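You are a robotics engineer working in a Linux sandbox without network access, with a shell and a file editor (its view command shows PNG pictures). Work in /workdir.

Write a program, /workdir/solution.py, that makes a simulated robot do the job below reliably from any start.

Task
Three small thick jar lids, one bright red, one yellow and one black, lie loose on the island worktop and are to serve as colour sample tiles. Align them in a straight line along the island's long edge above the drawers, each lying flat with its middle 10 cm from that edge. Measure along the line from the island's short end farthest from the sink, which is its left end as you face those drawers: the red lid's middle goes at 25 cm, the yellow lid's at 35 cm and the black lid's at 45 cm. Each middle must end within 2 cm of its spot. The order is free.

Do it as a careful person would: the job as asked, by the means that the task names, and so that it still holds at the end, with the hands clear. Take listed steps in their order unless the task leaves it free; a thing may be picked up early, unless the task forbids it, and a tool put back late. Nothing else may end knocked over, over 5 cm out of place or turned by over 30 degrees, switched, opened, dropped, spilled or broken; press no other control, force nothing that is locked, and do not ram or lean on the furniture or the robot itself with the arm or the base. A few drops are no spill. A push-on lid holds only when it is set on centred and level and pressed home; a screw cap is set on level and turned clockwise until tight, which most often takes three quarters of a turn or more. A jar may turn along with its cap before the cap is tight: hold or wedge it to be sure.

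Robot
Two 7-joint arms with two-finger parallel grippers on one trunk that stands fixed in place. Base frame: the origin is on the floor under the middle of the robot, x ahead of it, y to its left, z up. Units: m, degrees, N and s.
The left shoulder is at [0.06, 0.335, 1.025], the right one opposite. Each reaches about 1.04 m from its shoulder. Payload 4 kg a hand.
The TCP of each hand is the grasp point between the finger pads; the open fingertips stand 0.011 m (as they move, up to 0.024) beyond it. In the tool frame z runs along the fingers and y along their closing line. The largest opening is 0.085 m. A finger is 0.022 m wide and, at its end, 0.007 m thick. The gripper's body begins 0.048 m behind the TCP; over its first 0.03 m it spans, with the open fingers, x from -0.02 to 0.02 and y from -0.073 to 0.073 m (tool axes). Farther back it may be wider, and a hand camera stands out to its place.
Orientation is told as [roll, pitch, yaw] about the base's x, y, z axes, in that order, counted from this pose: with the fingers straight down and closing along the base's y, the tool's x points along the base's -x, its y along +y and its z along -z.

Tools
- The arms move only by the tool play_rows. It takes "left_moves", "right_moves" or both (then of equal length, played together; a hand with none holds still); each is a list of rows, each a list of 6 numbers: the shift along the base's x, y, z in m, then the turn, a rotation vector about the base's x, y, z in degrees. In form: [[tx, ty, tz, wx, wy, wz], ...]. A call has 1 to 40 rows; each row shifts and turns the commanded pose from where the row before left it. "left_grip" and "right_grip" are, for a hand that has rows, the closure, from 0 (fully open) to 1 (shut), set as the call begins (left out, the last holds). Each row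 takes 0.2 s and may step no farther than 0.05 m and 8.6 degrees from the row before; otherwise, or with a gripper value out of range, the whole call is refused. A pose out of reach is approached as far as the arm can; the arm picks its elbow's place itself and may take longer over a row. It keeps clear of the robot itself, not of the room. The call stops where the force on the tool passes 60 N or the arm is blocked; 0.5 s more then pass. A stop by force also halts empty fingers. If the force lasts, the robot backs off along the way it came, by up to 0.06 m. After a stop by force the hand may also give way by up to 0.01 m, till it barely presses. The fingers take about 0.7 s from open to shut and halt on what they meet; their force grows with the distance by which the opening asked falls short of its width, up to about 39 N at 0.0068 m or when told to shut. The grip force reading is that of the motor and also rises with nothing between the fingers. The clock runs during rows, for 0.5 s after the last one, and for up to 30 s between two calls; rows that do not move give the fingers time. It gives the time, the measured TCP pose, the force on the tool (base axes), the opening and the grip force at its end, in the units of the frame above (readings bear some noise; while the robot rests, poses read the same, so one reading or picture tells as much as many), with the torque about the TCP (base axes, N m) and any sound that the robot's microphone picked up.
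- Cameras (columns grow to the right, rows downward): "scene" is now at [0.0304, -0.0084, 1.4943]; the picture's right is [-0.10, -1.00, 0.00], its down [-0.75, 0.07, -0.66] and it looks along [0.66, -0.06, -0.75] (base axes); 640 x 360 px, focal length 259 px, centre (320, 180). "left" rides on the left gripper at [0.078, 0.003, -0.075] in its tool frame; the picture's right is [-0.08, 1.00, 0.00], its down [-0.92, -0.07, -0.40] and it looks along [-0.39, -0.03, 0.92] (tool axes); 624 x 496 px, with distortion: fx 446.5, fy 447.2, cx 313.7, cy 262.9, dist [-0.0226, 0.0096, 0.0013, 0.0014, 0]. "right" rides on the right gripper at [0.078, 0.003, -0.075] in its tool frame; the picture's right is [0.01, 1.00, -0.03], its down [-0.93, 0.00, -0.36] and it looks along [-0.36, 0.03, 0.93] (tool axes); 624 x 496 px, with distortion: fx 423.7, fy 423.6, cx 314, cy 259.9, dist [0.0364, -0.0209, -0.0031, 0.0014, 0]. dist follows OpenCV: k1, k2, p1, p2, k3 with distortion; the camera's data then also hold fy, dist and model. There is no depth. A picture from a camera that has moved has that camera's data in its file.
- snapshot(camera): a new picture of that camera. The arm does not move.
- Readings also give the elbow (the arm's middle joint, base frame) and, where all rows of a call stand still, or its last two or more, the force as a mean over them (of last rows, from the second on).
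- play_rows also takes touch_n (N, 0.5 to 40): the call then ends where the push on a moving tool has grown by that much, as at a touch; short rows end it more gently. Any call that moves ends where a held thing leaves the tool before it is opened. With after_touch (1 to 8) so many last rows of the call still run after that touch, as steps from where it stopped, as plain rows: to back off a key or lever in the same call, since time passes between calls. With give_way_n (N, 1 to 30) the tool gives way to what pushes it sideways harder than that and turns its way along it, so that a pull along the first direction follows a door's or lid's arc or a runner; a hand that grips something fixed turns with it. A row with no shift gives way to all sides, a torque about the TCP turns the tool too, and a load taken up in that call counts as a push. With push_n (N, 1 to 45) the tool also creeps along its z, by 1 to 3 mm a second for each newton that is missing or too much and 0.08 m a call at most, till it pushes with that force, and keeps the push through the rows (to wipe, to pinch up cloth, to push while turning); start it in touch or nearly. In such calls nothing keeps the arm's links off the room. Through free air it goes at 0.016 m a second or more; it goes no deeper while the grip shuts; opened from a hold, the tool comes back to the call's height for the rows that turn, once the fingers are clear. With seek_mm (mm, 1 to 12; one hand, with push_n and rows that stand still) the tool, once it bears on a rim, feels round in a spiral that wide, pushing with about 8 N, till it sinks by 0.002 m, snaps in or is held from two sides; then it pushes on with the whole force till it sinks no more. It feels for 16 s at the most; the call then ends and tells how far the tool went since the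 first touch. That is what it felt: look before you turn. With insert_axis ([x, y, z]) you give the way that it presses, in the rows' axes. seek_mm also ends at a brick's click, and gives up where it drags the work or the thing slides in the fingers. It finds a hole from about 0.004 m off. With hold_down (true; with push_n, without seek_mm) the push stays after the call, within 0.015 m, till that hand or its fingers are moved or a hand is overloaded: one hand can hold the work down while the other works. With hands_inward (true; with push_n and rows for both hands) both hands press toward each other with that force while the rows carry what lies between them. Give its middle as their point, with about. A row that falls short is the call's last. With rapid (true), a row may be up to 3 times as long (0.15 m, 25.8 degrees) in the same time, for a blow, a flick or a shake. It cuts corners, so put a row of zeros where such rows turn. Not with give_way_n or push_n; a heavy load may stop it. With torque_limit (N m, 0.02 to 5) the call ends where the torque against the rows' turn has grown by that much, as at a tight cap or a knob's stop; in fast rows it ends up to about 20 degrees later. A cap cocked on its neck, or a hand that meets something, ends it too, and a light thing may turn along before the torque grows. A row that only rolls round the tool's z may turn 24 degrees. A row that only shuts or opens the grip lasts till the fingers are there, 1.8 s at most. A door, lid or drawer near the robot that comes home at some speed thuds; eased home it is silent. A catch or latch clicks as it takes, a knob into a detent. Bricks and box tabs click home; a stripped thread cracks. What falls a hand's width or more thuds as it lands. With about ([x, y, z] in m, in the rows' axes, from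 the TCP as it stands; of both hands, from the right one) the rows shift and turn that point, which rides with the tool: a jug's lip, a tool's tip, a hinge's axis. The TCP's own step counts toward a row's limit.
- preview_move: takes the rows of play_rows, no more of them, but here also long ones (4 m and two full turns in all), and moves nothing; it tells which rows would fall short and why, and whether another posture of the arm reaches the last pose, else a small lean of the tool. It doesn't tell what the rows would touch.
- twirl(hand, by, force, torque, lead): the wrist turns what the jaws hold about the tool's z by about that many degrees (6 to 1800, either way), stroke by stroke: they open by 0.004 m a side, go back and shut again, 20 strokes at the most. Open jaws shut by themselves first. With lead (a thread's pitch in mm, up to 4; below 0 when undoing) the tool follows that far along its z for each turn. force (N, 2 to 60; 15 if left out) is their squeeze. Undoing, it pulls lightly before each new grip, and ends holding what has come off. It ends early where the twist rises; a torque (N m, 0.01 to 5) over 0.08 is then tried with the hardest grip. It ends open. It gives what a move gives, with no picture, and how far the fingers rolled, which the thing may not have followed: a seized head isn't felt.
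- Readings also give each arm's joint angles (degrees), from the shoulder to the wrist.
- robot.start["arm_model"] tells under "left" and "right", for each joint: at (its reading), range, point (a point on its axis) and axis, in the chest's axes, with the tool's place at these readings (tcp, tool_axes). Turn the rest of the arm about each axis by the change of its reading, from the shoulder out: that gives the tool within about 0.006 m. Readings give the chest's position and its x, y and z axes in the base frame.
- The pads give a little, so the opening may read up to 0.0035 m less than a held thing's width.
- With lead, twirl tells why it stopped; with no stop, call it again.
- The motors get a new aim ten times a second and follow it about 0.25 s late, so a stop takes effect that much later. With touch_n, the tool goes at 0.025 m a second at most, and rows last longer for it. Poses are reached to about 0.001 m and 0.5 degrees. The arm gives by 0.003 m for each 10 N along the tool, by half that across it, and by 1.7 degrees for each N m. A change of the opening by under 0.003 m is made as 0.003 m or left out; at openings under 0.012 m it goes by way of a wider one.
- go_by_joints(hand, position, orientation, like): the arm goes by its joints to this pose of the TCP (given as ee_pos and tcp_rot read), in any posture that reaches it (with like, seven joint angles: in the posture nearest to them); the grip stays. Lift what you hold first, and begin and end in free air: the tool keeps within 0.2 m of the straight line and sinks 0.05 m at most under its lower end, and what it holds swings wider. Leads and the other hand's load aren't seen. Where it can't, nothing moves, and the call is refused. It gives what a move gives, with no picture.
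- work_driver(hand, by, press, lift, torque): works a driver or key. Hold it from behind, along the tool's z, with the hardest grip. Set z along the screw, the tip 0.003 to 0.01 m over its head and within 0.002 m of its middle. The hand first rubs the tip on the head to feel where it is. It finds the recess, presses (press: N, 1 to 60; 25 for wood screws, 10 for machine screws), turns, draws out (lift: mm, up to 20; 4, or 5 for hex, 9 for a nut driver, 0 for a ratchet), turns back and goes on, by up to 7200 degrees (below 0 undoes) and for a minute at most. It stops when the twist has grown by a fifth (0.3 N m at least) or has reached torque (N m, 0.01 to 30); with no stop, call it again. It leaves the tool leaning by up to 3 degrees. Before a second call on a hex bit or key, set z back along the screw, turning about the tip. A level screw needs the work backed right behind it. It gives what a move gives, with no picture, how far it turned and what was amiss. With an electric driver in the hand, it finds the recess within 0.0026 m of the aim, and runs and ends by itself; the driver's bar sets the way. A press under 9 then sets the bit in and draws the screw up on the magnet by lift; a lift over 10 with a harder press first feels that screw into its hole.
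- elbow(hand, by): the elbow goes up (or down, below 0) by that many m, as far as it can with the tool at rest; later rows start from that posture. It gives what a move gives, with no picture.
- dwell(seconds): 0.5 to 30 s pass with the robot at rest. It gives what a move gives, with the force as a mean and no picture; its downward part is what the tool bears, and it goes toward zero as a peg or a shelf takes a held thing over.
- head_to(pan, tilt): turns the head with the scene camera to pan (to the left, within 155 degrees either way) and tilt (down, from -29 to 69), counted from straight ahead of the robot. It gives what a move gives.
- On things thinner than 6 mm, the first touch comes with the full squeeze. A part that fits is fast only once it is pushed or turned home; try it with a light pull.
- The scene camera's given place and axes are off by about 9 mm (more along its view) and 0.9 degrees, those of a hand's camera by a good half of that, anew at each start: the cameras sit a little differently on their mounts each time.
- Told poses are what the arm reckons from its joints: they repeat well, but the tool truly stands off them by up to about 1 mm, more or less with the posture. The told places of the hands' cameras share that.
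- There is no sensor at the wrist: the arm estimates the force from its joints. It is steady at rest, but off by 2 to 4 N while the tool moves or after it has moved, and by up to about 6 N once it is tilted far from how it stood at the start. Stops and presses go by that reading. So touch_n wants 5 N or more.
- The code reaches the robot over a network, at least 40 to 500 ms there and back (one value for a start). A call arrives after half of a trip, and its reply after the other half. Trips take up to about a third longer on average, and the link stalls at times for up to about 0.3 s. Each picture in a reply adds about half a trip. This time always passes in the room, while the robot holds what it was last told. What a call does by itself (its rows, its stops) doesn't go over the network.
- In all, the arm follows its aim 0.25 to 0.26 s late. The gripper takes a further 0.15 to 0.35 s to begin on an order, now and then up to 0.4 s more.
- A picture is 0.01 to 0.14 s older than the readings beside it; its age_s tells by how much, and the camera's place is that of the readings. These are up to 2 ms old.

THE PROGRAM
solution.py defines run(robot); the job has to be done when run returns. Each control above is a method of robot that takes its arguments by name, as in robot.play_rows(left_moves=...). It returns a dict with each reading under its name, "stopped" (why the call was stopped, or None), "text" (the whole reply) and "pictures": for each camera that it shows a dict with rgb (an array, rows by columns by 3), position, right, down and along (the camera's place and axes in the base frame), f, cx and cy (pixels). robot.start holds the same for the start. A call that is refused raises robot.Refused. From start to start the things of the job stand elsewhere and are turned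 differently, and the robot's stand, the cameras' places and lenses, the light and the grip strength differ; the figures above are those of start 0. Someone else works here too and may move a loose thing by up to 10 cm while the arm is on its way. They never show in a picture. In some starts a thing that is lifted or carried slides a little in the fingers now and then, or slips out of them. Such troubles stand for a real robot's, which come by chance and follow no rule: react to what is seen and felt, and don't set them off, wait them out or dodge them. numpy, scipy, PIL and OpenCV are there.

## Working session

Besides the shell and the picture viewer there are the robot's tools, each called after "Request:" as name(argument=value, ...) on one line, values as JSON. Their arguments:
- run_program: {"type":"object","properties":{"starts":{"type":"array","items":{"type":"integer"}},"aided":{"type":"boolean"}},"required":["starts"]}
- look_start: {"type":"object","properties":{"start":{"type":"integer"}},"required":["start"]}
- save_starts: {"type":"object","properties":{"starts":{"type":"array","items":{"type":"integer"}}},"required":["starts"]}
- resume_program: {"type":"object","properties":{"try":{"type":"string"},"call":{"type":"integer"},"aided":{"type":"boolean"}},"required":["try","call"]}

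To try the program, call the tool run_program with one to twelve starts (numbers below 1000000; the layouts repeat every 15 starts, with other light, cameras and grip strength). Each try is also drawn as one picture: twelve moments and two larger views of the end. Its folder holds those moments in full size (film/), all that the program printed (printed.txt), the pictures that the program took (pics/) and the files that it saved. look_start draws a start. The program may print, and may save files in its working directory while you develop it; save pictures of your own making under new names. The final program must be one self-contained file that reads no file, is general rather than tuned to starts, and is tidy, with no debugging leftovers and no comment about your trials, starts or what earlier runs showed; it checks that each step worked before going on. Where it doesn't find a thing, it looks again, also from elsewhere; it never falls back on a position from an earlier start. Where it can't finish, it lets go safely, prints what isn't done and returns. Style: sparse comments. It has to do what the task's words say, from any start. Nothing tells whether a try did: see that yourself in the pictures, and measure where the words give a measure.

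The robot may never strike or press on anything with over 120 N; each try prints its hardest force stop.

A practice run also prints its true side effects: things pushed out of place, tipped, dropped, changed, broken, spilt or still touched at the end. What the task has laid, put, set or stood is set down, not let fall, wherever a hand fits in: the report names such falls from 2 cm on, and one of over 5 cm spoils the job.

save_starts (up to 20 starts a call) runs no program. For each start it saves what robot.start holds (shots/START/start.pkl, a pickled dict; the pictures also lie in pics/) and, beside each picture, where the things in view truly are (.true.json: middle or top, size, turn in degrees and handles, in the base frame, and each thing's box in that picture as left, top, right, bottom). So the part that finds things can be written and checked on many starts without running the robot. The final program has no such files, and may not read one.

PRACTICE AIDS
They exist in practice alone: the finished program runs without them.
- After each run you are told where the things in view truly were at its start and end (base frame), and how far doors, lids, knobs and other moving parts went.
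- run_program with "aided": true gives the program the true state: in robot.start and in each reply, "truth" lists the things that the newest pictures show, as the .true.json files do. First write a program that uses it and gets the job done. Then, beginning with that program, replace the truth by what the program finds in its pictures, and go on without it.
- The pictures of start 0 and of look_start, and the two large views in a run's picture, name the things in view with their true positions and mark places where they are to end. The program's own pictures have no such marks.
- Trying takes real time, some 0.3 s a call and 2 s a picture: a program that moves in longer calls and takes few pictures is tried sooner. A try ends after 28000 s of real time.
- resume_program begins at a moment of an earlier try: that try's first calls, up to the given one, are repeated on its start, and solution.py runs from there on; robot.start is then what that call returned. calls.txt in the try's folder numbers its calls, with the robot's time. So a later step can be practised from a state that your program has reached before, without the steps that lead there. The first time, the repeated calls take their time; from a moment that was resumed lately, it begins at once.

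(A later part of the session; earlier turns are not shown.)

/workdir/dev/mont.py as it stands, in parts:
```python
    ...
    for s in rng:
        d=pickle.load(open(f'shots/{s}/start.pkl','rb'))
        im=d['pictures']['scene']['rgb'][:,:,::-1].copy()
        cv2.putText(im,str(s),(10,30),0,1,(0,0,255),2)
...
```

```bash
cd /workdir; cat > dev/mont2.py <<'E'
import pickle,numpy as np,cv2
ims=[]
for s in range(12):
    d=pickle.load(open(f'shots/{s}/start.pkl','rb'))
    im=d['pictures']['left']['rgb'][:,:,::-1].copy()
    cv2.putText(im,str(s),(10,30),0,1,(0,0,255),2)
    ims.append(cv2.resize(im,None,fx=.65,fy=.65,interpolation=cv2.INTER_AREA))
cv2.imwrite(f'dev/m_l.png',np.vstack([np.hstack(ims[i:i+4]) for i in range(0,12,4)]))
from scipy.spatial.transform import Rotation as R
for s in range(20):
    d=pickle.load(open(f'shots/{s}/start.pkl','rb'))
    for h in ('left','right'):
        p=d['pictures'][h]
        Rt=R.from_euler('xyz',d[h+'_tcp_rot'],degrees=True).as_matrix()@np.diag([-1,1,-1])
        print(s,h,np.round(Rt.T@(p['position']-d[h+'_ee_pos']),4),np.round(Rt.T@p['along'],3),np.round(Rt.T@p['right'],3),p['f'],p['cx'],p['cy'],p.get('dist'),p['rgb'].shape,d[h+'_joint angles'])
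E
python3 dev/mont2.py
```

```text
0 left [ 0.0777  0.0035 -0.0739] [-0.394 -0.03   0.918] [-0.078  0.997 -0.001] 446.5 313.7 262.9 [-0.0226  0.0096  0.0013  0.0014  0.    ] (496, 624, 3) [-1.1, 18.5, -39.0, 78.2, 11.5, 87.3, 143.0]
0 right [ 0.079   0.0032 -0.0752] [-0.359  0.03   0.933] [ 0.008  1.    -0.028] 423.7 314.0 259.9 [ 0.0364 -0.0209 -0.0031  0.0014  0.    ] (496, 624, 3) [136.3, -22.9, 89.7, 79.8, 23.2, 99.4, 137.4]
1 left [ 0.0804  0.0022 -0.0739] [-0.492 -0.053  0.869] [-0.036  0.999  0.041] 442.1 307.5 237.1 [ 0.0136 -0.0012 -0.0007 -0.0012  0.    ] (496, 624, 3) [31.7, 2.2, 0.9, 78.7, 0.0, 99.1, 149.2]
1 right [ 0.0835 -0.0021 -0.0763] [-0.395  0.066  0.916] [-0.006  0.997 -0.075] 410.3 309.4 252.8 [-0.0203 -0.0248 -0.0001 -0.0007  0.    ] (496, 624, 3) [-10.3, 13.6, -41.3, 81.0, 8.9, 88.7, 149.5]
2 left [ 0.0816 -0.004  -0.0799] [-0.398  0.065  0.915] [ 0.032  0.998 -0.057] 391.7 325.4 252.1 [ 0.0132 -0.0033  0.     -0.0012  0.    ] (496, 624, 3) [32.5, 6.7, -3.0, 78.2, 0.4, 95.0, 144.6]
2 right [ 0.086  -0.0036 -0.0803] [-0.438  0.006  0.899] [0.09  0.995 0.038] 444.0 313.6 252.8 [-0.004  -0.0155  0.0009 -0.0013  0.    ] (496, 624, 3) [-30.8, 13.5, -61.6, 85.4, 11.9, 88.1, 149.8]
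3 left [ 0.078  -0.0051 -0.0743] [-0.389 -0.017  0.921] [-0.051  0.999 -0.003] 426.5 322.3 248.2 [-0.0115  0.0013 -0.0008 -0.0012  0.    ] (496, 624, 3) [38.7, 1.4, 8.8, 79.4, -0.2, 99.2, 150.0]
3 right [ 0.0849 -0.0024 -0.0801] [-0.5    0.007  0.866] [-0.032  0.999 -0.026] 453.3 303.2 248.9 [-0.0111  0.0002 -0.     -0.0002  0.    ] (496, 624, 3) [35.0, 7.8, -1.0, 76.1, 0.1, 96.1, 144.0]
4 left [ 0.0805  0.0008 -0.0789] [-0.477  0.015  0.879] [-0.05   0.998 -0.044] 408.9 310.8 253.7 [ 0.0083  0.0071 -0.0011 -0.0001  0.    ] (496, 624, 3) [20.1, 22.9, -19.3, 74.8, 7.4, 83.5, 141.1]
4 right [ 0.0848  0.0026 -0.0768] [-0.403  0.     0.915] [0.082 0.996 0.035] 428.1 323.3 247.4 [ 0.0414 -0.0207 -0.0013  0.0001  0.    ] (496, 624, 3) [-18.1, 9.8, -42.4, 88.9, 6.6, 83.9, 155.4]
5 left [ 0.0755 -0.0001 -0.0778] [-0.45   0.023  0.892] [-0.06   0.997 -0.056] 382.8 323.2 257.3 [ 0.0027  0.0068  0.0012 -0.0003  0.    ] (496, 624, 3) [9.5, 19.7, -29.3, 71.9, 9.5, 90.7, 142.8]
5 right [ 0.0809  0.0034 -0.0808] [-0.36   0.068  0.931] [ 0.012  0.998 -0.069] 443.3 317.0 245.8 [-0.0071  0.0004 -0.0017  0.0014  0.    ] (496, 624, 3) [123.8, -37.7, 75.1, 83.4, 37.6, 104.3, 138.4]
6 left [ 0.0761 -0.0053 -0.0762] [-0.426 -0.061  0.903] [-0.083  0.996  0.028] 428.7 310.9 234.2 [ 0.0059  0.0052  0.0005 -0.0005  0.    ] (496, 624, 3) [44.4, 11.7, 6.8, 73.1, -1.4, 95.2, 142.1]
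6 right [ 0.0758 -0.0033 -0.0753] [-0.361  0.001  0.933] [-0.038  0.999 -0.016] 445.1 312.7 257.3 [0.0043 0.0158 0.0001 0.0022 0.    ] (496, 624, 3) [-49.4, 21.2, -89.4, 86.4, 21.2, 93.1, 141.3]
7 left [ 0.0854 -0.0041 -0.0782] [-0.469  0.013  0.883] [0.047 0.999 0.01 ] 455.9 328.2 256.2 [-0.0228 -0.0043  0.0008 -0.0004  0.    ] (496, 624, 3) [4.3, 14.3, -26.1, 81.6, 6.3, 85.6, 149.8]
7 right [ 0.0835 -0.0057 -0.08  ] [-0.352 -0.002  0.936] [-0.09   0.996 -0.031] 427.2 326.9 247.3 [-0.0057  0.0067  0.0002  0.002   0.    ] (496, 624, 3) [29.5, 1.1, -0.2, 79.0, 0.0, 100.0, 150.2]
8 left [ 0.0734  0.0069 -0.0747] [-0.499  0.029  0.866] [-0.065  0.995 -0.071] 409.6 318.1 242.1 [0.041  0.0047 0.0005 0.0016 0.    ] (496, 624, 3) [-1.0, 10.7, -26.1, 86.6, 4.7, 83.8, 154.7]
8 right [ 0.08   -0.0011 -0.0796] [-0.354  0.046  0.934] [ 0.099  0.995 -0.011] 404.2 316.4 262.9 [ 0.0475 -0.0122  0.0014 -0.0009  0.    ] (496, 624, 3) [-3.6, 19.7, -42.8, 81.7, 13.3, 83.7, 141.1]
9 left [ 0.083  -0.0057 -0.0784] [-0.371 -0.013  0.929] [-0.088  0.996 -0.022] 459.5 321.4 244.7 [ 0.0161 -0.0026  0.0014  0.0016  0.    ] (496, 624, 3) [8.0, 19.9, -30.7, 75.6, 10.0, 87.2, 142.3]
9 right [ 0.0779 -0.0043 -0.0765] [-0.418 -0.057  0.906] [0.043 0.996 0.083] 443.2 318.0 243.2 [ 0.0361 -0.0167 -0.002   0.0002  0.    ] (496, 624, 3) [-16.7, 12.0, -45.8, 79.6, 8.5, 91.8, 151.8]
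10 left [ 0.0829 -0.0045 -0.0742] [-0.366 -0.031  0.93 ] [0.077 0.995 0.063] 422.9 312.4 250.5 [ 0.0305 -0.0015 -0.0003  0.0008  0.    ] (496, 624, 3) [11.3, 20.1, -26.2, 78.8, 8.8, 83.0, 142.8]
10 right [ 0.0738 -0.0052 -0.0745] [-0.493 -0.039  0.869] [0.033 0.997 0.063] 404.9 297.4 252.6 [ 0.0005  0.0014 -0.0014 -0.0007  0.    ] (496, 624, 3) [-17.1, 14.6, -50.9, 77.7, 11.4, 92.8, 147.7]
11 left [ 0.0826  0.0051 -0.0739] [-0.456 -0.018  0.89 ] [0.053 0.997 0.047] 418.6 308.4 247.5 [-0.0028 -0.0181 -0.0013  0.0015  0.    ] (496, 624, 3) [-10.4, 16.3, -45.0, 83.6, 11.5, 84.7, 145.5]
11 right [ 0.0848  0.0019 -0.0793] [-0.388 -0.032  0.921] [0.056 0.997 0.058] 432.7 307.9 247.1 [-0.0069 -0.009  -0.001  -0.001   0.    ] (496, 624, 3) [4.0, 17.8, -31.8, 79.5, 9.4, 85.3, 144.8]
12 left [ 0.0767 -0.0009 -0.0781] [-0.486  0.056  0.872] [-0.028  0.996 -0.079] 456.1 327.1 250.4 [ 0.047  -0.0089 -0.0001  0.0006  0.    ] (496, 624, 3) [-2.8, 13.3, -33.5, 76.1, 7.6, 93.0, 149.9]
12 right [ 0.0778 -0.0025 -0.0807] [-0.414 -0.028  0.91 ] [-0.084  0.996 -0.007] 428.0 325.3 245.5 [ 0.0013 -0.0091 -0.0024 -0.0001  0.    ] (496, 624, 3) [-3.3, 17.9, -41.9, 71.5, 11.9, 94.9, 143.8]
13 left [ 0.0769  0.0004 -0.0739] [-0.369 -0.046  0.928] [0.034 0.997 0.063] 404.1 298.3 262.9 [-0.018   0.0037 -0.0005 -0.001   0.    ] (496, 624, 3) [3.4, 16.1, -30.9, 74.4, 8.2, 91.5, 147.1]
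13 right [ 0.0829 -0.0007 -0.0782] [-0.353  0.011  0.935] [0.073 0.997 0.016] 423.9 293.3 261.9 [-0.0031  0.0117  0.0009  0.0004  0.    ] (496, 624, 3) [-14.0, 11.9, -41.7, 87.2, 7.9, 83.8, 152.1]
14 left [ 0.078   0.0042 -0.0795] [-0.353  0.047  0.934] [ 0.082  0.997 -0.019] 407.0 293.3 247.9 [-0.0019 -0.0001 -0.0013  0.0009  0.    ] (496, 624, 3) [3.7, 19.7, -34.6, 79.8, 11.0, 84.0, 142.0]
14 right [ 0.0793 -0.0034 -0.0804] [-0.381 -0.039  0.924] [-0.041  0.999  0.025] 458.4 319.6 246.1 [ 0.0281  0.0044  0.0005 -0.0002  0.    ] (496, 624, 3) [-17.6, 9.3, -41.8, 85.4, 6.1, 87.7, 156.0]
15 left [ 0.0853 -0.0049 -0.0782] [-0.467  0.045  0.883] [-0.028  0.997 -0.066] 383.5 304.8 249.9 [ 0.0196  0.0026 -0.0006 -0.0011  0.    ] (496, 624, 3) [-6.3, 17.0, -43.4, 76.4, 11.8, 91.0, 144.4]
15 right [ 0.0799 -0.0014 -0.0754] [-0.434  0.062  0.899] [ 0.028  0.998 -0.056] 396.0 306.1 246.2 [-0.0165 -0.0089  0.001  -0.0011  0.    ] (496, 624, 3) [-31.8, 22.8, -76.5, 83.4, 22.1, 91.0, 136.8]
16 left [ 0.0828 -0.0048 -0.0794] [-0.383  0.024  0.924] [0.101 0.995 0.016] 421.0 301.8 247.5 [ 0.0132 -0.0159  0.001   0.001   0.    ] (496, 624, 3) [33.4, 5.0, 0.1, 76.7, 0.0, 98.2, 146.7]
16 right [ 0.0773  0.0042 -0.0784] [-0.505  0.008  0.863] [-0.055  0.998 -0.041] 445.9 324.5 241.0 [ 0.0414 -0.0081 -0.001   0.0005  0.    ] (496, 624, 3) [-21.9, 18.7, -60.7, 83.2, 16.3, 87.5, 141.8]
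17 left [ 0.0816 -0.0045 -0.0792] [-0.472  0.024  0.881] [-0.016  0.999 -0.036] 455.6 308.1 234.8 [ 0.034  -0.0193  0.0009 -0.0002  0.    ] (496, 624, 3) [31.1, 6.9, -4.8, 80.3, 0.6, 92.8, 144.2]
17 right [ 0.0756 -0.0037 -0.0757] [-0.396 -0.066  0.916] [-0.078  0.996  0.038] 452.0 305.2 249.4 [ 0.0125  0.0072 -0.0007  0.0007  0.    ] (496, 624, 3) [128.1, -30.0, 91.8, 85.8, 30.2, 92.8, 145.8]
18 left [ 0.0805  0.0048 -0.0764] [-0.427 -0.05   0.903] [-0.057  0.998  0.028] 399.0 325.7 246.4 [ 0.0406 -0.0247 -0.0005 -0.0005  0.    ] (496, 624, 3) [-6.9, 17.3, -44.0, 78.6, 12.1, 88.8, 143.9]
18 right [ 0.0836 -0.0011 -0.0745] [-0.42  -0.012  0.908] [-0.003  1.     0.011] 434.1 314.5 243.0 [-0.0027  0.0004 -0.0014  0.0021  0.    ] (496, 624, 3) [29.1, 2.4, -2.0, 79.0, 0.0, 98.6, 149.0]
19 left [ 0.0827 -0.0016 -0.0805] [-0.37  -0.02   0.929] [0.007 1.    0.024] 407.4 295.0 248.9 [-0.0082 -0.0127 -0.0002  0.0003  0.    ] (496, 624, 3) [16.7, 20.4, -21.6, 68.5, 7.4, 92.3, 143.3]
19 right [ 0.0768  0.0056 -0.0785] [-0.487  0.055  0.872] [-0.014  0.997 -0.071] 372.1 310.6 245.9 [ 0.0207 -0.0183 -0.      0.0001  0.    ] (496, 624, 3) [105.0, -14.2, 76.5, 85.4, 13.9, 97.7, 153.0]
```

View /workdir/dev/m_l.png

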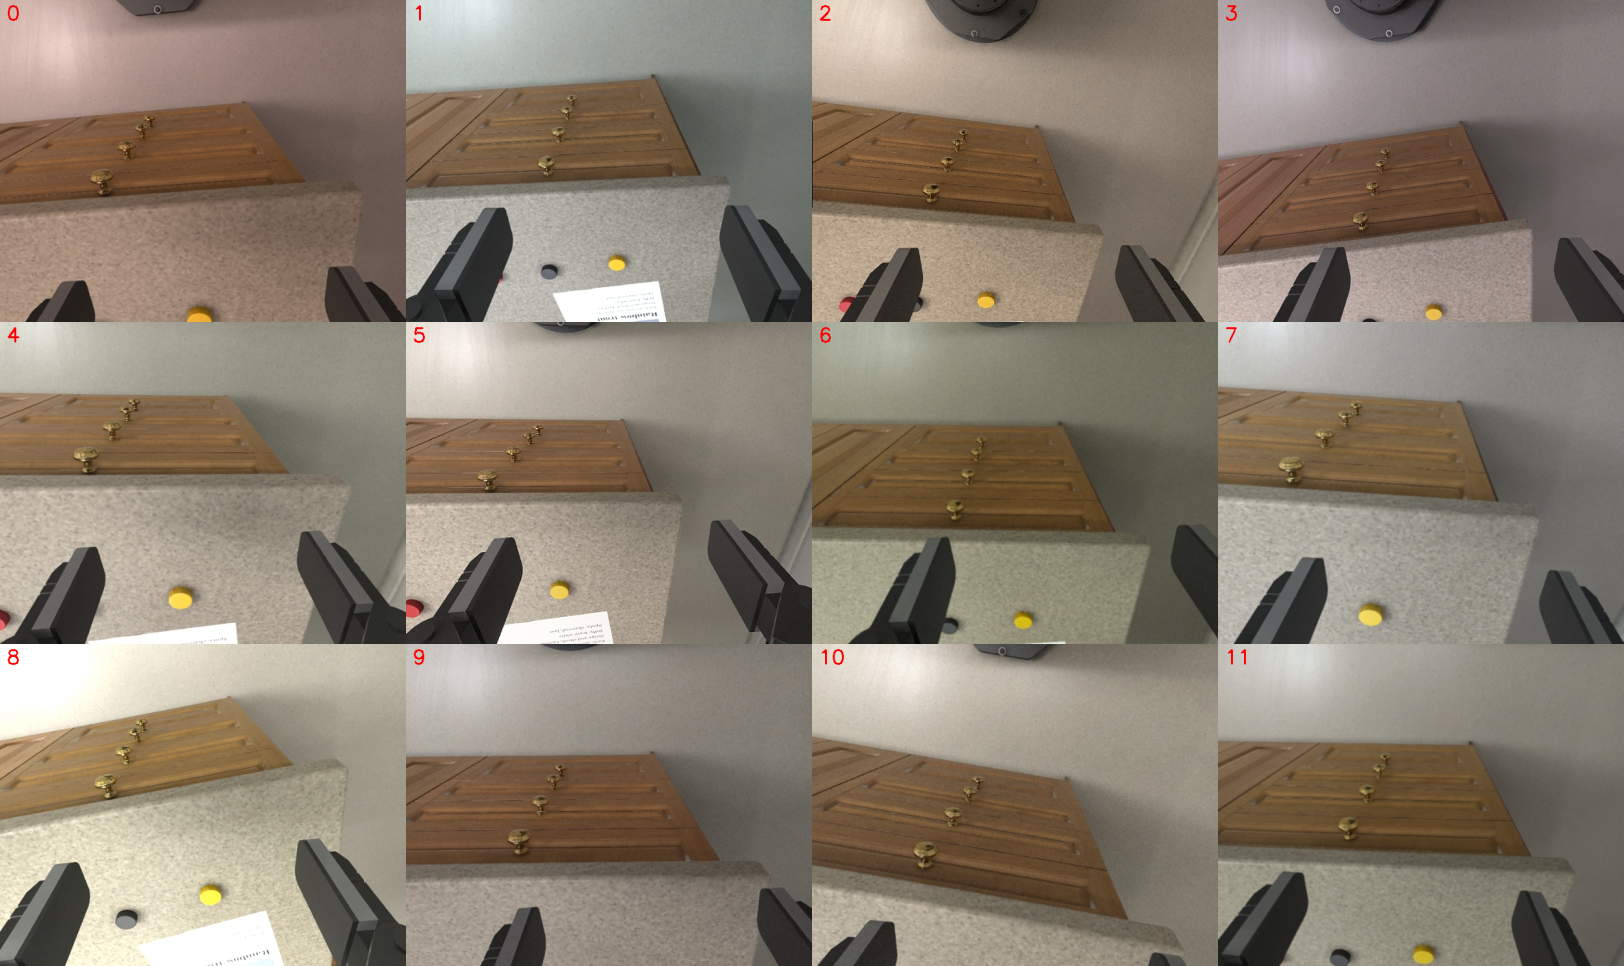

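```bash
cd /workdir; cat > solution.py <<'E'
import numpy as np, pickle
from scipy.spatial.transform import Rotation as Rot
FLIP=np.diag([-1.,1,-1])
def axes(heading,lean):
    h,l=np.radians([heading,lean])
    x=np.array([np.cos(l)*np.cos(h),np.cos(l)*np.sin(h),np.sin(l)])
    z=np.array([np.sin(l)*np.cos(h),np.sin(l)*np.sin(h),-np.cos(l)])
    return np.column_stack([x,np.cross(z,x),z])
def run(robot):
    S={'r':robot.start}; log=[]
    def pose(h): return np.array(S['r'][h+'_ee_pos']),Rot.from_euler('xyz',S['r'][h+'_tcp_rot'],degrees=True).as_matrix()@FLIP
    def move(h,p,R,**k):
        p0,R0=pose(h); d=np.array(p)-p0; w=Rot.from_matrix(R@R0.T).as_rotvec(degrees=True)
        n=int(max(np.linalg.norm(d)/.04,np.linalg.norm(w)/8))+1
        r=robot.play_rows(**{h+'_moves':[list(map(float,np.r_[d,w]/n))]*n},**k); S['r']=r
        p1,R1=pose(h)
        print(h,'t',r['clock'],'err',np.round(p1-p,4),round(np.degrees(Rot.from_matrix(R@R1.T).magnitude()),2),r['stopped'],r[h+'_joint angles'],list(r['pictures']))
        return r
    def snap(h):
        r=robot.snapshot(camera=h); log.append((h,{k:v for k,v in r.items()},pose(h))); return r
    r=move('left',[.5,.25,1.2],axes(-100,0)); print(r['text'])
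    move('right',[.4,-.35,1.2],axes(100,0))
    move('right',[.4,-.4,1.2],axes(20,20))
    move('left',[.58,.05,1.22],axes(0,23)); r=snap('left'); print(r['text'],r.keys())
    move('left',[.58,.17,1.22],axes(0,23)); snap('left')
    move('left',[.52,.27,1.08],axes(0,23)); snap('left')
    move('left',[.56,.22,1.08],axes(0,23)); snap('left')
    move('left',[.52,-.1,1.08],axes(0,23)); snap('left')
    move('left',[.6,.1,1.08],axes(-70,10)); snap('left')
    move('left',[.6,.05,1.08],axes(50,10)); snap('left')
    move('left',[.64,.13,.99],axes(-20,20)); snap('left')
    robot.snapshot(camera='scene')
    move('left',[.6,.13,.95],axes(-20,20),left_grip=.65)
    r=move('left',[.6,.13,.91],axes(-20,20),touch_n=6); print(r['text'])
    move('left',[.6,.13,1.],axes(-20,20),left_grip=0)
    move('left',[.4,.4,1.2],axes(-20,20))
    move('right',[.58,-.05,1.22],axes(0,23)); snap('right')
    move('right',[.6,-.1,1.08],axes(70,10)); snap('right')
    move('right',[.6,-.1,1.08],axes(-50,10)); snap('right')
    move('right',[.67,-.125,.99],axes(20,20)); snap('right')
    pickle.dump(log,open('log.pkl','wb'))
E
```

```text
(no output)
```

Request:
run_program(starts=[0], aided=true)

```text
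start 0: the program ran to its end; ended at 56 s after 32 calls; force stops 0; side effects: none; picture: runs/002_start0/film.png
truly, at the start (base frame, m): jar lid middle [0.698, -0.118, 0.907], turned -89.0 degrees; jar lid middle [0.665, 0.121, 0.907], turned -89.0 degrees; jar lid middle [0.687, -0.008, 0.907], turned -89.0 degrees
truly, at the end (base frame, m): jar lid middle [0.698, -0.118, 0.907], turned -89.0 degrees; jar lid middle [0.665, 0.121, 0.907], turned -89.0 degrees; jar lid middle [0.687, -0.008, 0.907], turned -89.0 degrees; top tool cabinet drawer middle [0.744, -0.008, 0.773], slid to 0.0 (shut 0.0, open 0.475); trout print middle [0.88, 0.113, 0.902], its own corners [[0.726, 0.199, 0.902], [0.759, -0.014, 0.902], [1.034, 0.027, 0.902], [1.002, 0.241, 0.902]], 100% lying open; second tool cabinet drawer middle [0.744, -0.008, 0.631], slid to 0.0 (shut 0.0, open 0.475)
truly, parts that move: top tool cabinet drawer slides from 0 (shut) to 475 (open) mm: 0 at the start, 0 to 0 on the way, 0 at the end; second tool cabinet drawer slides from 0 (shut) to 475 (open) mm: 0 at the start, 0 to 0 on the way, 0 at the end
eft t 16.4 err [ 0.0007  0.0001 -0.0006] 0.39 None [10.1, 5.6, 0.4, 98.9, 4.6, 52.9, -11.3] []
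left t 18.2 err [ 0.0001 -0.0005  0.0004] 0.19 None [15.2, 12.3, -1.1, 90.6, 8.1, 55.3, -19.7] []
left t 21.2 err [ 0.0002 -0.0002  0.0004] 0.42 None [49.9, 34.1, -3.9, 57.4, 21.2, 75.3, -56.1] []
left t 24.2 err [-0.0006 -0.0003  0.0002] 0.62 None [6.5, 37.0, -28.0, 52.5, 9.3, 86.2, 41.9] []
left t 28.6 err [-0.0003  0.0003  0.0002] 0.5 None [33.4, 43.1, 3.9, 37.2, 7.0, 98.0, -79.9] []
left t 31.7 err [ 0.0003  0.001  -0.0002] 0.49 None [8.7, 31.6, -16.7, 79.2, 12.0, 50.7, -7.0] []
left t 34.4 err [-0.0001 -0.0005  0.0006] 0.34 None [10.1, 29.2, -15.6, 90.9, 13.0, 41.7, -11.0] []
left t 36.5 err [0.0002 0.0005 0.0174] 0.19 stopped in row 2 (left hand): the force on the tool changed by as much as was asked; the commanded pose now lies on the row's line, as far along as the tool got [10.3, 30.6, -14.9, 93.3, 13.6, 37.5, -11.5] []
clock: 36.5
left_ee_pos: [0.6002, 0.1305, 0.9274]
left_tcp_rot: [0.1, 20.0, 160.2]
left_wrist_force: [1.5, -0.1, 1.6]
left_ft_torque: [0.04, 0.14, -0.03]
left_grip_width: 0.0296
left_finger_force: 0.2
left_joint angles: [10.3, 30.6, -14.9, 93.3, 13.6, 37.5, -11.5]
left_elbow: [0.2709, 0.297, 1.3879]
right_ee_pos: [0.3991, -0.3998, 1.1996]
right_tcp_rot: [0.1, 19.9, -159.7]
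right_wrist_force: [-1.5, 1.9, -0.7]
right_ft_torque: [-0.08, -0.02, -0.17]
right_grip_width: 0.0852
right_finger_force: 0.0
right_joint angles: [84.5, 15.8, 133.3, 89.1, -30.0, 93.6, 65.3]
right_elbow: [0.087, -0.2129, 1.428]
left joints allow a turn about the tool's z of: [220.0, -220.0]
chest position: [-0.0001, -0.0, 1.0249]
chest axes: [[1.0, 0.0, 0.0], [0.0, 1.0, 0.0], [0.0, 0.0, 1.0]]
head pan, tilt: [-5.6, 48.5]
stopped in row 2 (left hand): the force on the tool changed by as much as was asked; the commanded pose now lies on the row's line, as far along as the tool got
left t 38.2 err [-0.0002 -0.0004  0.0004] 0.41 None [9.4, 25.9, -16.6, 86.6, 11.1, 48.4, -9.1] []
left t 41.1 err [-0.0008 -0.0003  0.0001] 0.16 None [-24.8, -6.6, -0.4, 87.8, -14.0, 84.4, 44.0] []
right t 44.7 err [-0.0003 -0.0006  0.0002] 0.15 None [63.8, 44.1, 100.5, 45.4, -57.1, 103.4, -2.8] []
right t 47.7 err [ 0.0014 -0.0006 -0.0002] 0.28 None [47.0, 46.7, 76.7, 55.2, -57.2, 102.3, 76.3] []
right t 52.6 err [-0.0001  0.0007 -0.0014] 0.34 None [53.6, 54.2, 90.3, 48.3, -54.2, 106.4, -46.6] []
right t 55.7 err [-0.0001 -0.0005  0.0008] 0.51 None [52.6, 50.2, 75.6, 74.2, -59.8, 73.2, 37.7] []
```

```bash
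cd /workdir; ls runs runs/002_start0 runs/002_start0/pics; head -c 3000 runs/002_start0/printed.txt; cat > dev/mont3.py <<'E'
import sys,glob,cv2,numpy as np
fs=sorted(glob.glob(sys.argv[1]+'/pics/*.png'))
sc=float(sys.argv[2]) if len(sys.argv)>2 else .65
a=int(sys.argv[3]) if len(sys.argv)>3 else 0
b=int(sys.argv[4]) if len(sys.argv)>4 else 99
ims=[]
for f in fs[a:b]:
    im=cv2.resize(cv2.imread(f),(624,496)); cv2.putText(im,f.split('/')[-1][:-4],(10,30),0,1,(0,0,255),2)
    ims.append(cv2.resize(im,None,fx=sc,fy=sc,interpolation=cv2.INTER_AREA))
n=int(1650//ims[0].shape[1])
while len(ims)%n: ims.append(ims[0]*0)
cv2.imwrite('dev/m.png',np.vstack([np.hstack(ims[i:i+n]) for i in range(0,len(ims),n)]))
E
python3 dev/mont3.py runs/002_start0
```

```text
runs:
002_start0

runs/002_start0:
calls.txt
film
film.png
log.pkl
pics
printed.txt
solution.py

runs/002_start0/pics:
000_left.json
000_left.png
000_right.json
000_right.png
000_scene.json
000_scene.png
007_left.json
007_left.png
009_left.json
009_left.png
011_left.json
011_left.png
014_left.json
014_left.png
016_left.json
016_left.png
019_left.json
019_left.png
021_left.json
021_left.png
024_left.json
024_left.png
025_scene.json
025_scene.png
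033_right.json
033_right.png
035_right.json
035_right.png
038_right.json
038_right.png
040_right.json
040_right.png
left t 2.9 err [-0.0004 -0.0001 -0.0004] 0.22 None [-1.1, 21.6, -20.4, 52.5, 7.5, 107.0, 84.2] []
clock: 2.9
left_ee_pos: [0.4996, 0.2499, 1.1996]
left_tcp_rot: [0.0, 0.2, 80.1]
left_wrist_force: [-1.0, -0.3, -0.2]
left_ft_torque: [-0.05, -0.37, 0.07]
left_grip_width: 0.0852
left_finger_force: 0.1
left_joint angles: [-1.1, 21.6, -20.4, 52.5, 7.5, 107.0, 84.2]
left_elbow: [0.213, 0.3389, 1.4171]
right_ee_pos: [0.4059, -0.2161, 1.1599]
right_tcp_rot: [0.0, -0.1, 0.0]
right_wrist_force: [-0.3, 0.2, 0.0]
right_ft_torque: [-0.01, -0.03, -0.04]
right_grip_width: 0.0852
right_finger_force: 0.1
right_joint angles: [136.3, -22.8, 89.7, 79.8, 23.2, 99.4, 137.4]
right_elbow: [0.182, -0.43, 1.4149]
left joints allow a turn about the tool's z of: [100.0, -280.0]
chest position: [-0.0001, -0.0, 1.0249]
chest axes: [[1.0, 0.0, 0.0], [0.0, 1.0, 0.0], [0.0, 0.0, 1.0]]
head pan, tilt: [-5.6, 48.5]
right t 5.9 err [ 0.0006 -0.0005 -0.0003] 0.35 None [111.1, -9.0, 104.8, 75.3, 8.7, 102.1, 95.6] []
right t 8.8 err [-0.001   0.     -0.0006] 0.14 None [84.6, 15.8, 133.4, 89.2, -30.0, 93.5, 65.2] []
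left t 12.2 err [ 0.     -0.0004  0.0004] 0.34 None [34.0, 27.1, -2.3, 43.3, 14.4, 90.5, -33.6] []
taken dict_keys(['stopped', 'text', 'taken', 'truth', 'pictures'])
left t 14.2 err [-0.0003  0.0002  0.0012] 0.15 None [20.4, 17.5, -2.0, 57.8, 9.0, 83.4, -21.5] []
left t 16.4 err [ 0.0007  0.0001 -0.0006] 0.39 None [10.1, 5.6, 0.4, 98.9, 4.6, 52.9, -11.3] []
left t 18.2 err [ 0.0001 -0.0005  0.0004] 0.19 None [15.2, 12.3, -1.1, 90.6, 8.1, 55.3, -19.7] []
left t 21.2 err [ 0.0002 -0.0002  0.0004] 0.42 None [49.9, 34.1, -3.9, 57.4, 21.2, 75.3, -56.1] []
left t 24.2 err [-0.0006 -0.0003  0.0002] 0.62 None [6.5, 37.0, -28.0, 52.5, 9.3, 86.2, 41.9] []
left t 28.6 err [-0.0003  0.0003  0.0002] 0.5 None [33.4, 43.1, 3.9, 37.2, 7.0, 98.0, -79.9] []
left t 31.7 err [ 0.0003  0.001  -0.0002] 0.49 None [8.7, 31.6, -16.7, 79.2, 12.0, 50.7, -7.0] []
left t 34.4 err [-0.0001 -0.0005  0.0006] 0.34 None [10.1, 29.2, -15.6, 90.9, 13.0, 41.7, -11.0] []
left t 36.5 err [0.0002 0.0005 0.0174] 0.19 stopped in row 2 (left hand): the force on the tool changed by as much as was asked; the commanded pose now lies on the row's line, as far along as the tool got [10.3, 30.6, -14.9, 93.3, 13.6, 37.5, -11.5] []
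clock: 36.5
left_ee_pos: [0.6002, 0.1305, 0.9274]
left_tcp_rot: [0.1, 20.0, 160.2]
left_wrist_force: [1.5, -0.1, 1.6]
left_ft_torque: [0.04, 0.14, -0.03]
left_grip_width: 0.0296
left_finger_force: 0.2
left_joint angles: [10.3, 30.6, -14.9, 93.3, 13.6, 37.5, -11.5]
left_elbow: [0.2709, 0.297, 1.3879]
right_ee_pos: [0.3991, -0.3998, 1.1996]
right_tcp_rot: [0.1, 19.9, -159.7]
right_wrist_force: [-1.5, 1.9, -0.7]
right_ft_torque: [-0.08, -0.02, -0.17]
right_grip_width: 0.0852
right_finger_force: 0.0
right_joint angles: [84.5, 15.8, 133.3, 89.1, -30.0, 93.6, 65.3]
right_elbow: [0.087, -0.2129, 1.428]
left joints allow a turn about the tool's z of: [220.0, -220.0]
chest position: [-0.0001, -0.0, 1.0249]
```

View /workdir/dev/m.png

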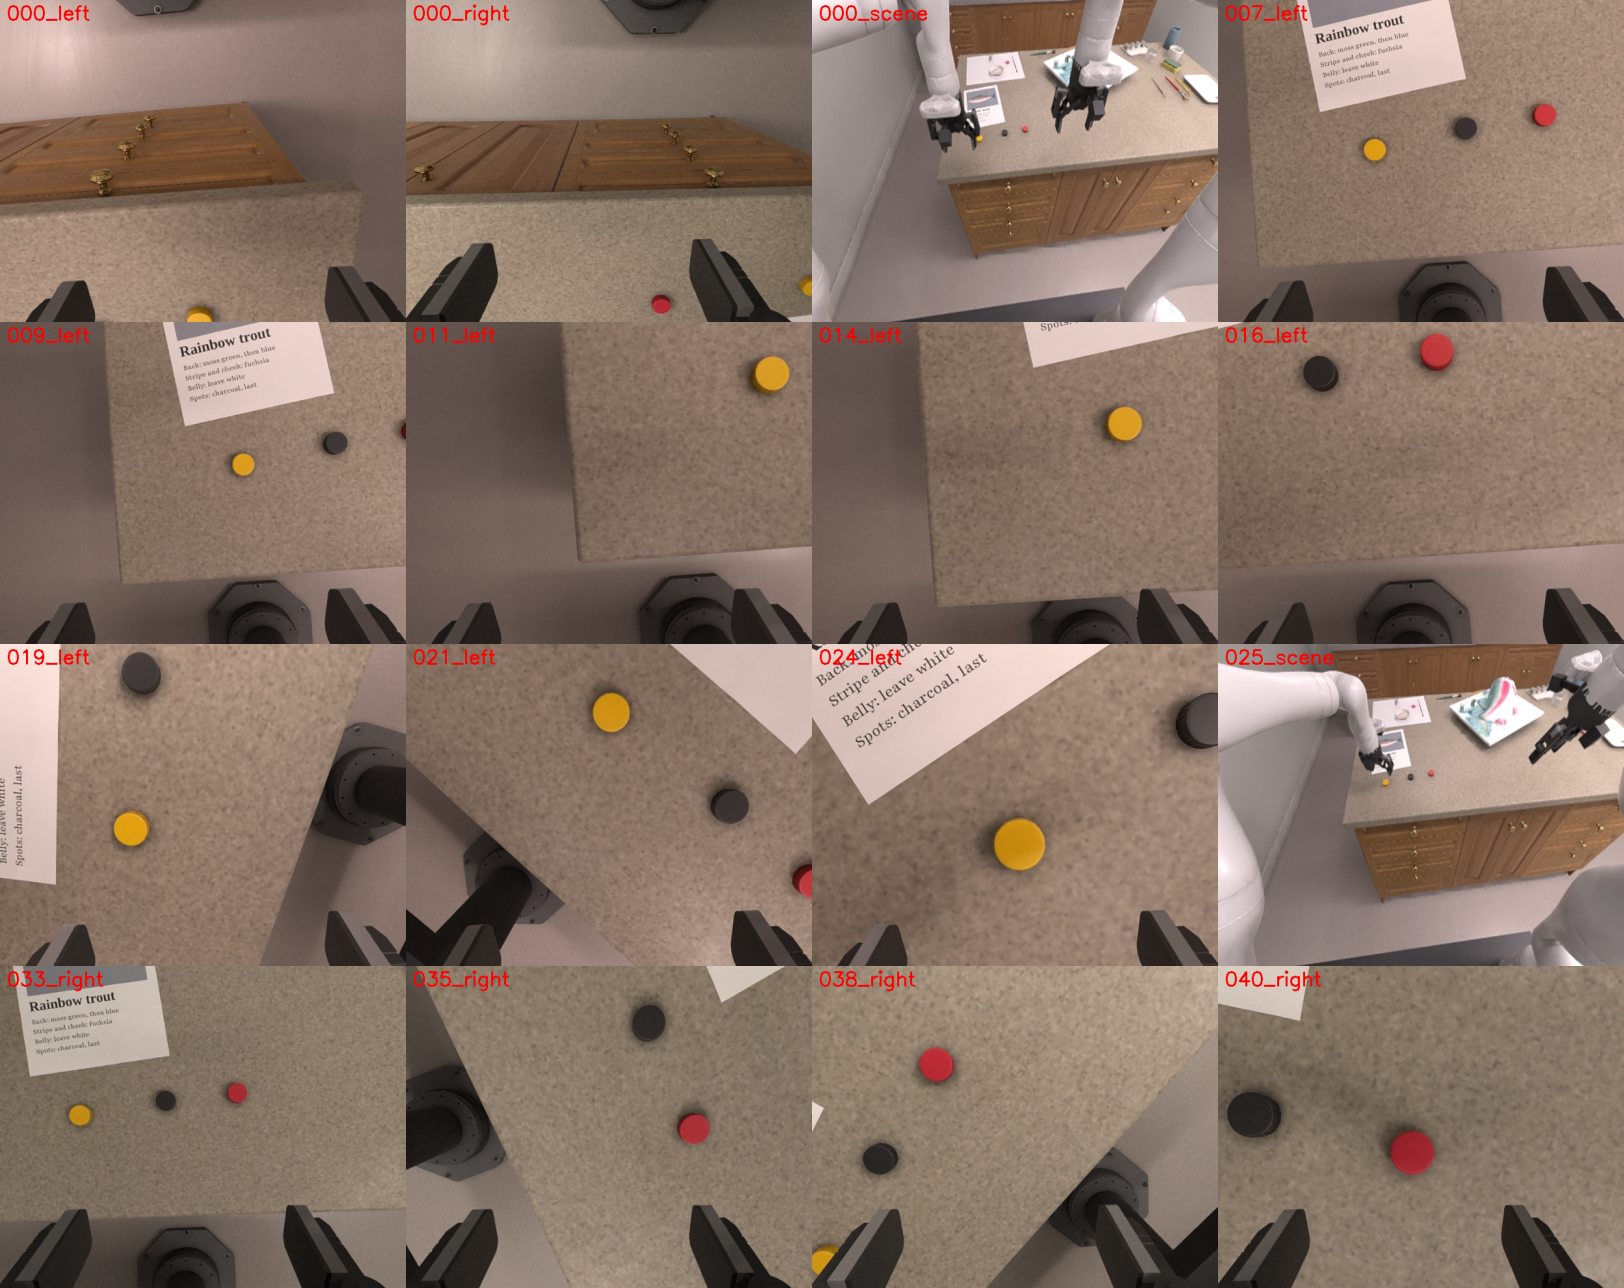

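View /workdir/runs/002_start0/film.png

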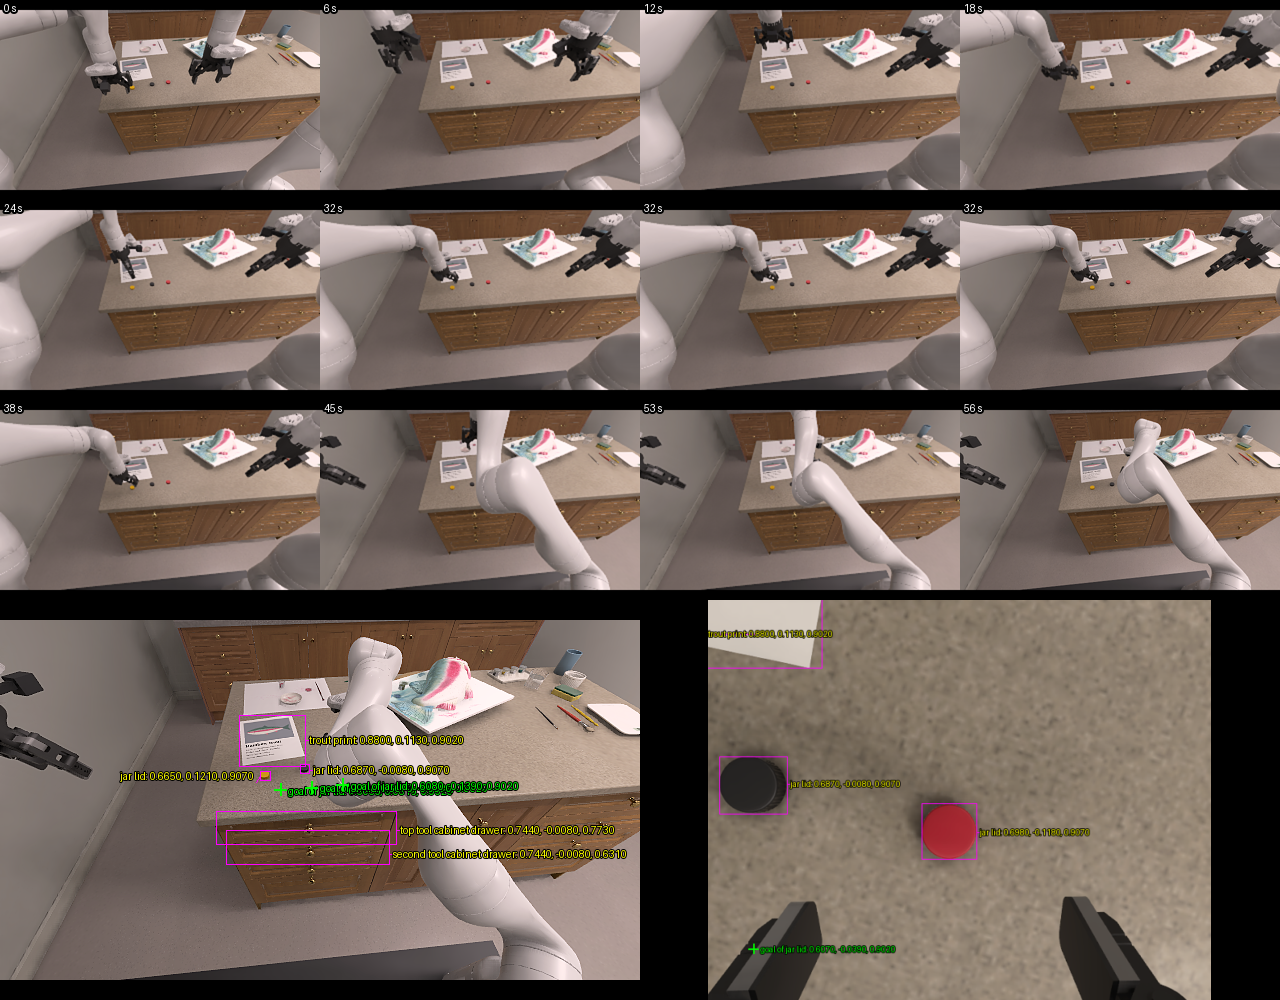

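```bash
cd /workdir; python3 - <<'E'
s=open('solution.py').read()
i=s.index("    r=move('left',[.5,.25")
s=s[:i].replace("*n},**k)","*n+[[0]*6]*2},**k)")+'''
    def joints(h,p,R,like):
        try:
            r=robot.go_by_joints(hand=h,position=p,orientation=list(Rot.from_matrix(R@FLIP).as_euler('xyz',degrees=True)),like=like); S['r']=r
            print('J',h,r['clock'],r['stopped'],robot.start[h+'_joint angles'],r[h+'_joint angles'],r[h+'_elbow'])
        except robot.Refused as e: print('REF',h,e)
    joints('right',[.45,-.42,1.2],axes(0,20),[10,0,0,85,0,75,0])
    joints('left',[.5,.3,1.2],axes(0,20),[0,0,0,85,0,75,0])
    move('left',[.58,.05,1.22],axes(0,23)); r=snap('left')
    move('left',[.6,.2,1.2],axes(-60,15)); snap('left')
    move('left',[.55,.2,1.1],axes(45,15)); snap('left')
    move('left',[.55,.27,1.08],axes(0,23)); snap('left')
    move('left',[.53,.08,1.08],axes(0,23)); snap('left')
    move('left',[.53,-.1,1.08],axes(-20,23)); snap('left')
    move('left',[.45,.42,1.2],axes(0,20))
    move('right',[.58,-.1,1.22],axes(0,23)); snap('right')
    move('right',[.6,-.12,1.1],axes(50,20)); snap('right')
    move('right',[.45,-.42,1.2],axes(0,20))
    robot.head_to(pan=0,tilt=45); r=robot.snapshot(camera='scene'); log.append(('scene',dict(r),None))
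    pickle.dump(log,open('log.pkl','wb'))
'''
s=s.replace("        print(h,'t'","        if r['stopped'] or np.linalg.norm(p1-p)>.003: print(h,'t'")
open('solution.py','w').write(s)
E
```

```text
(no output)
```

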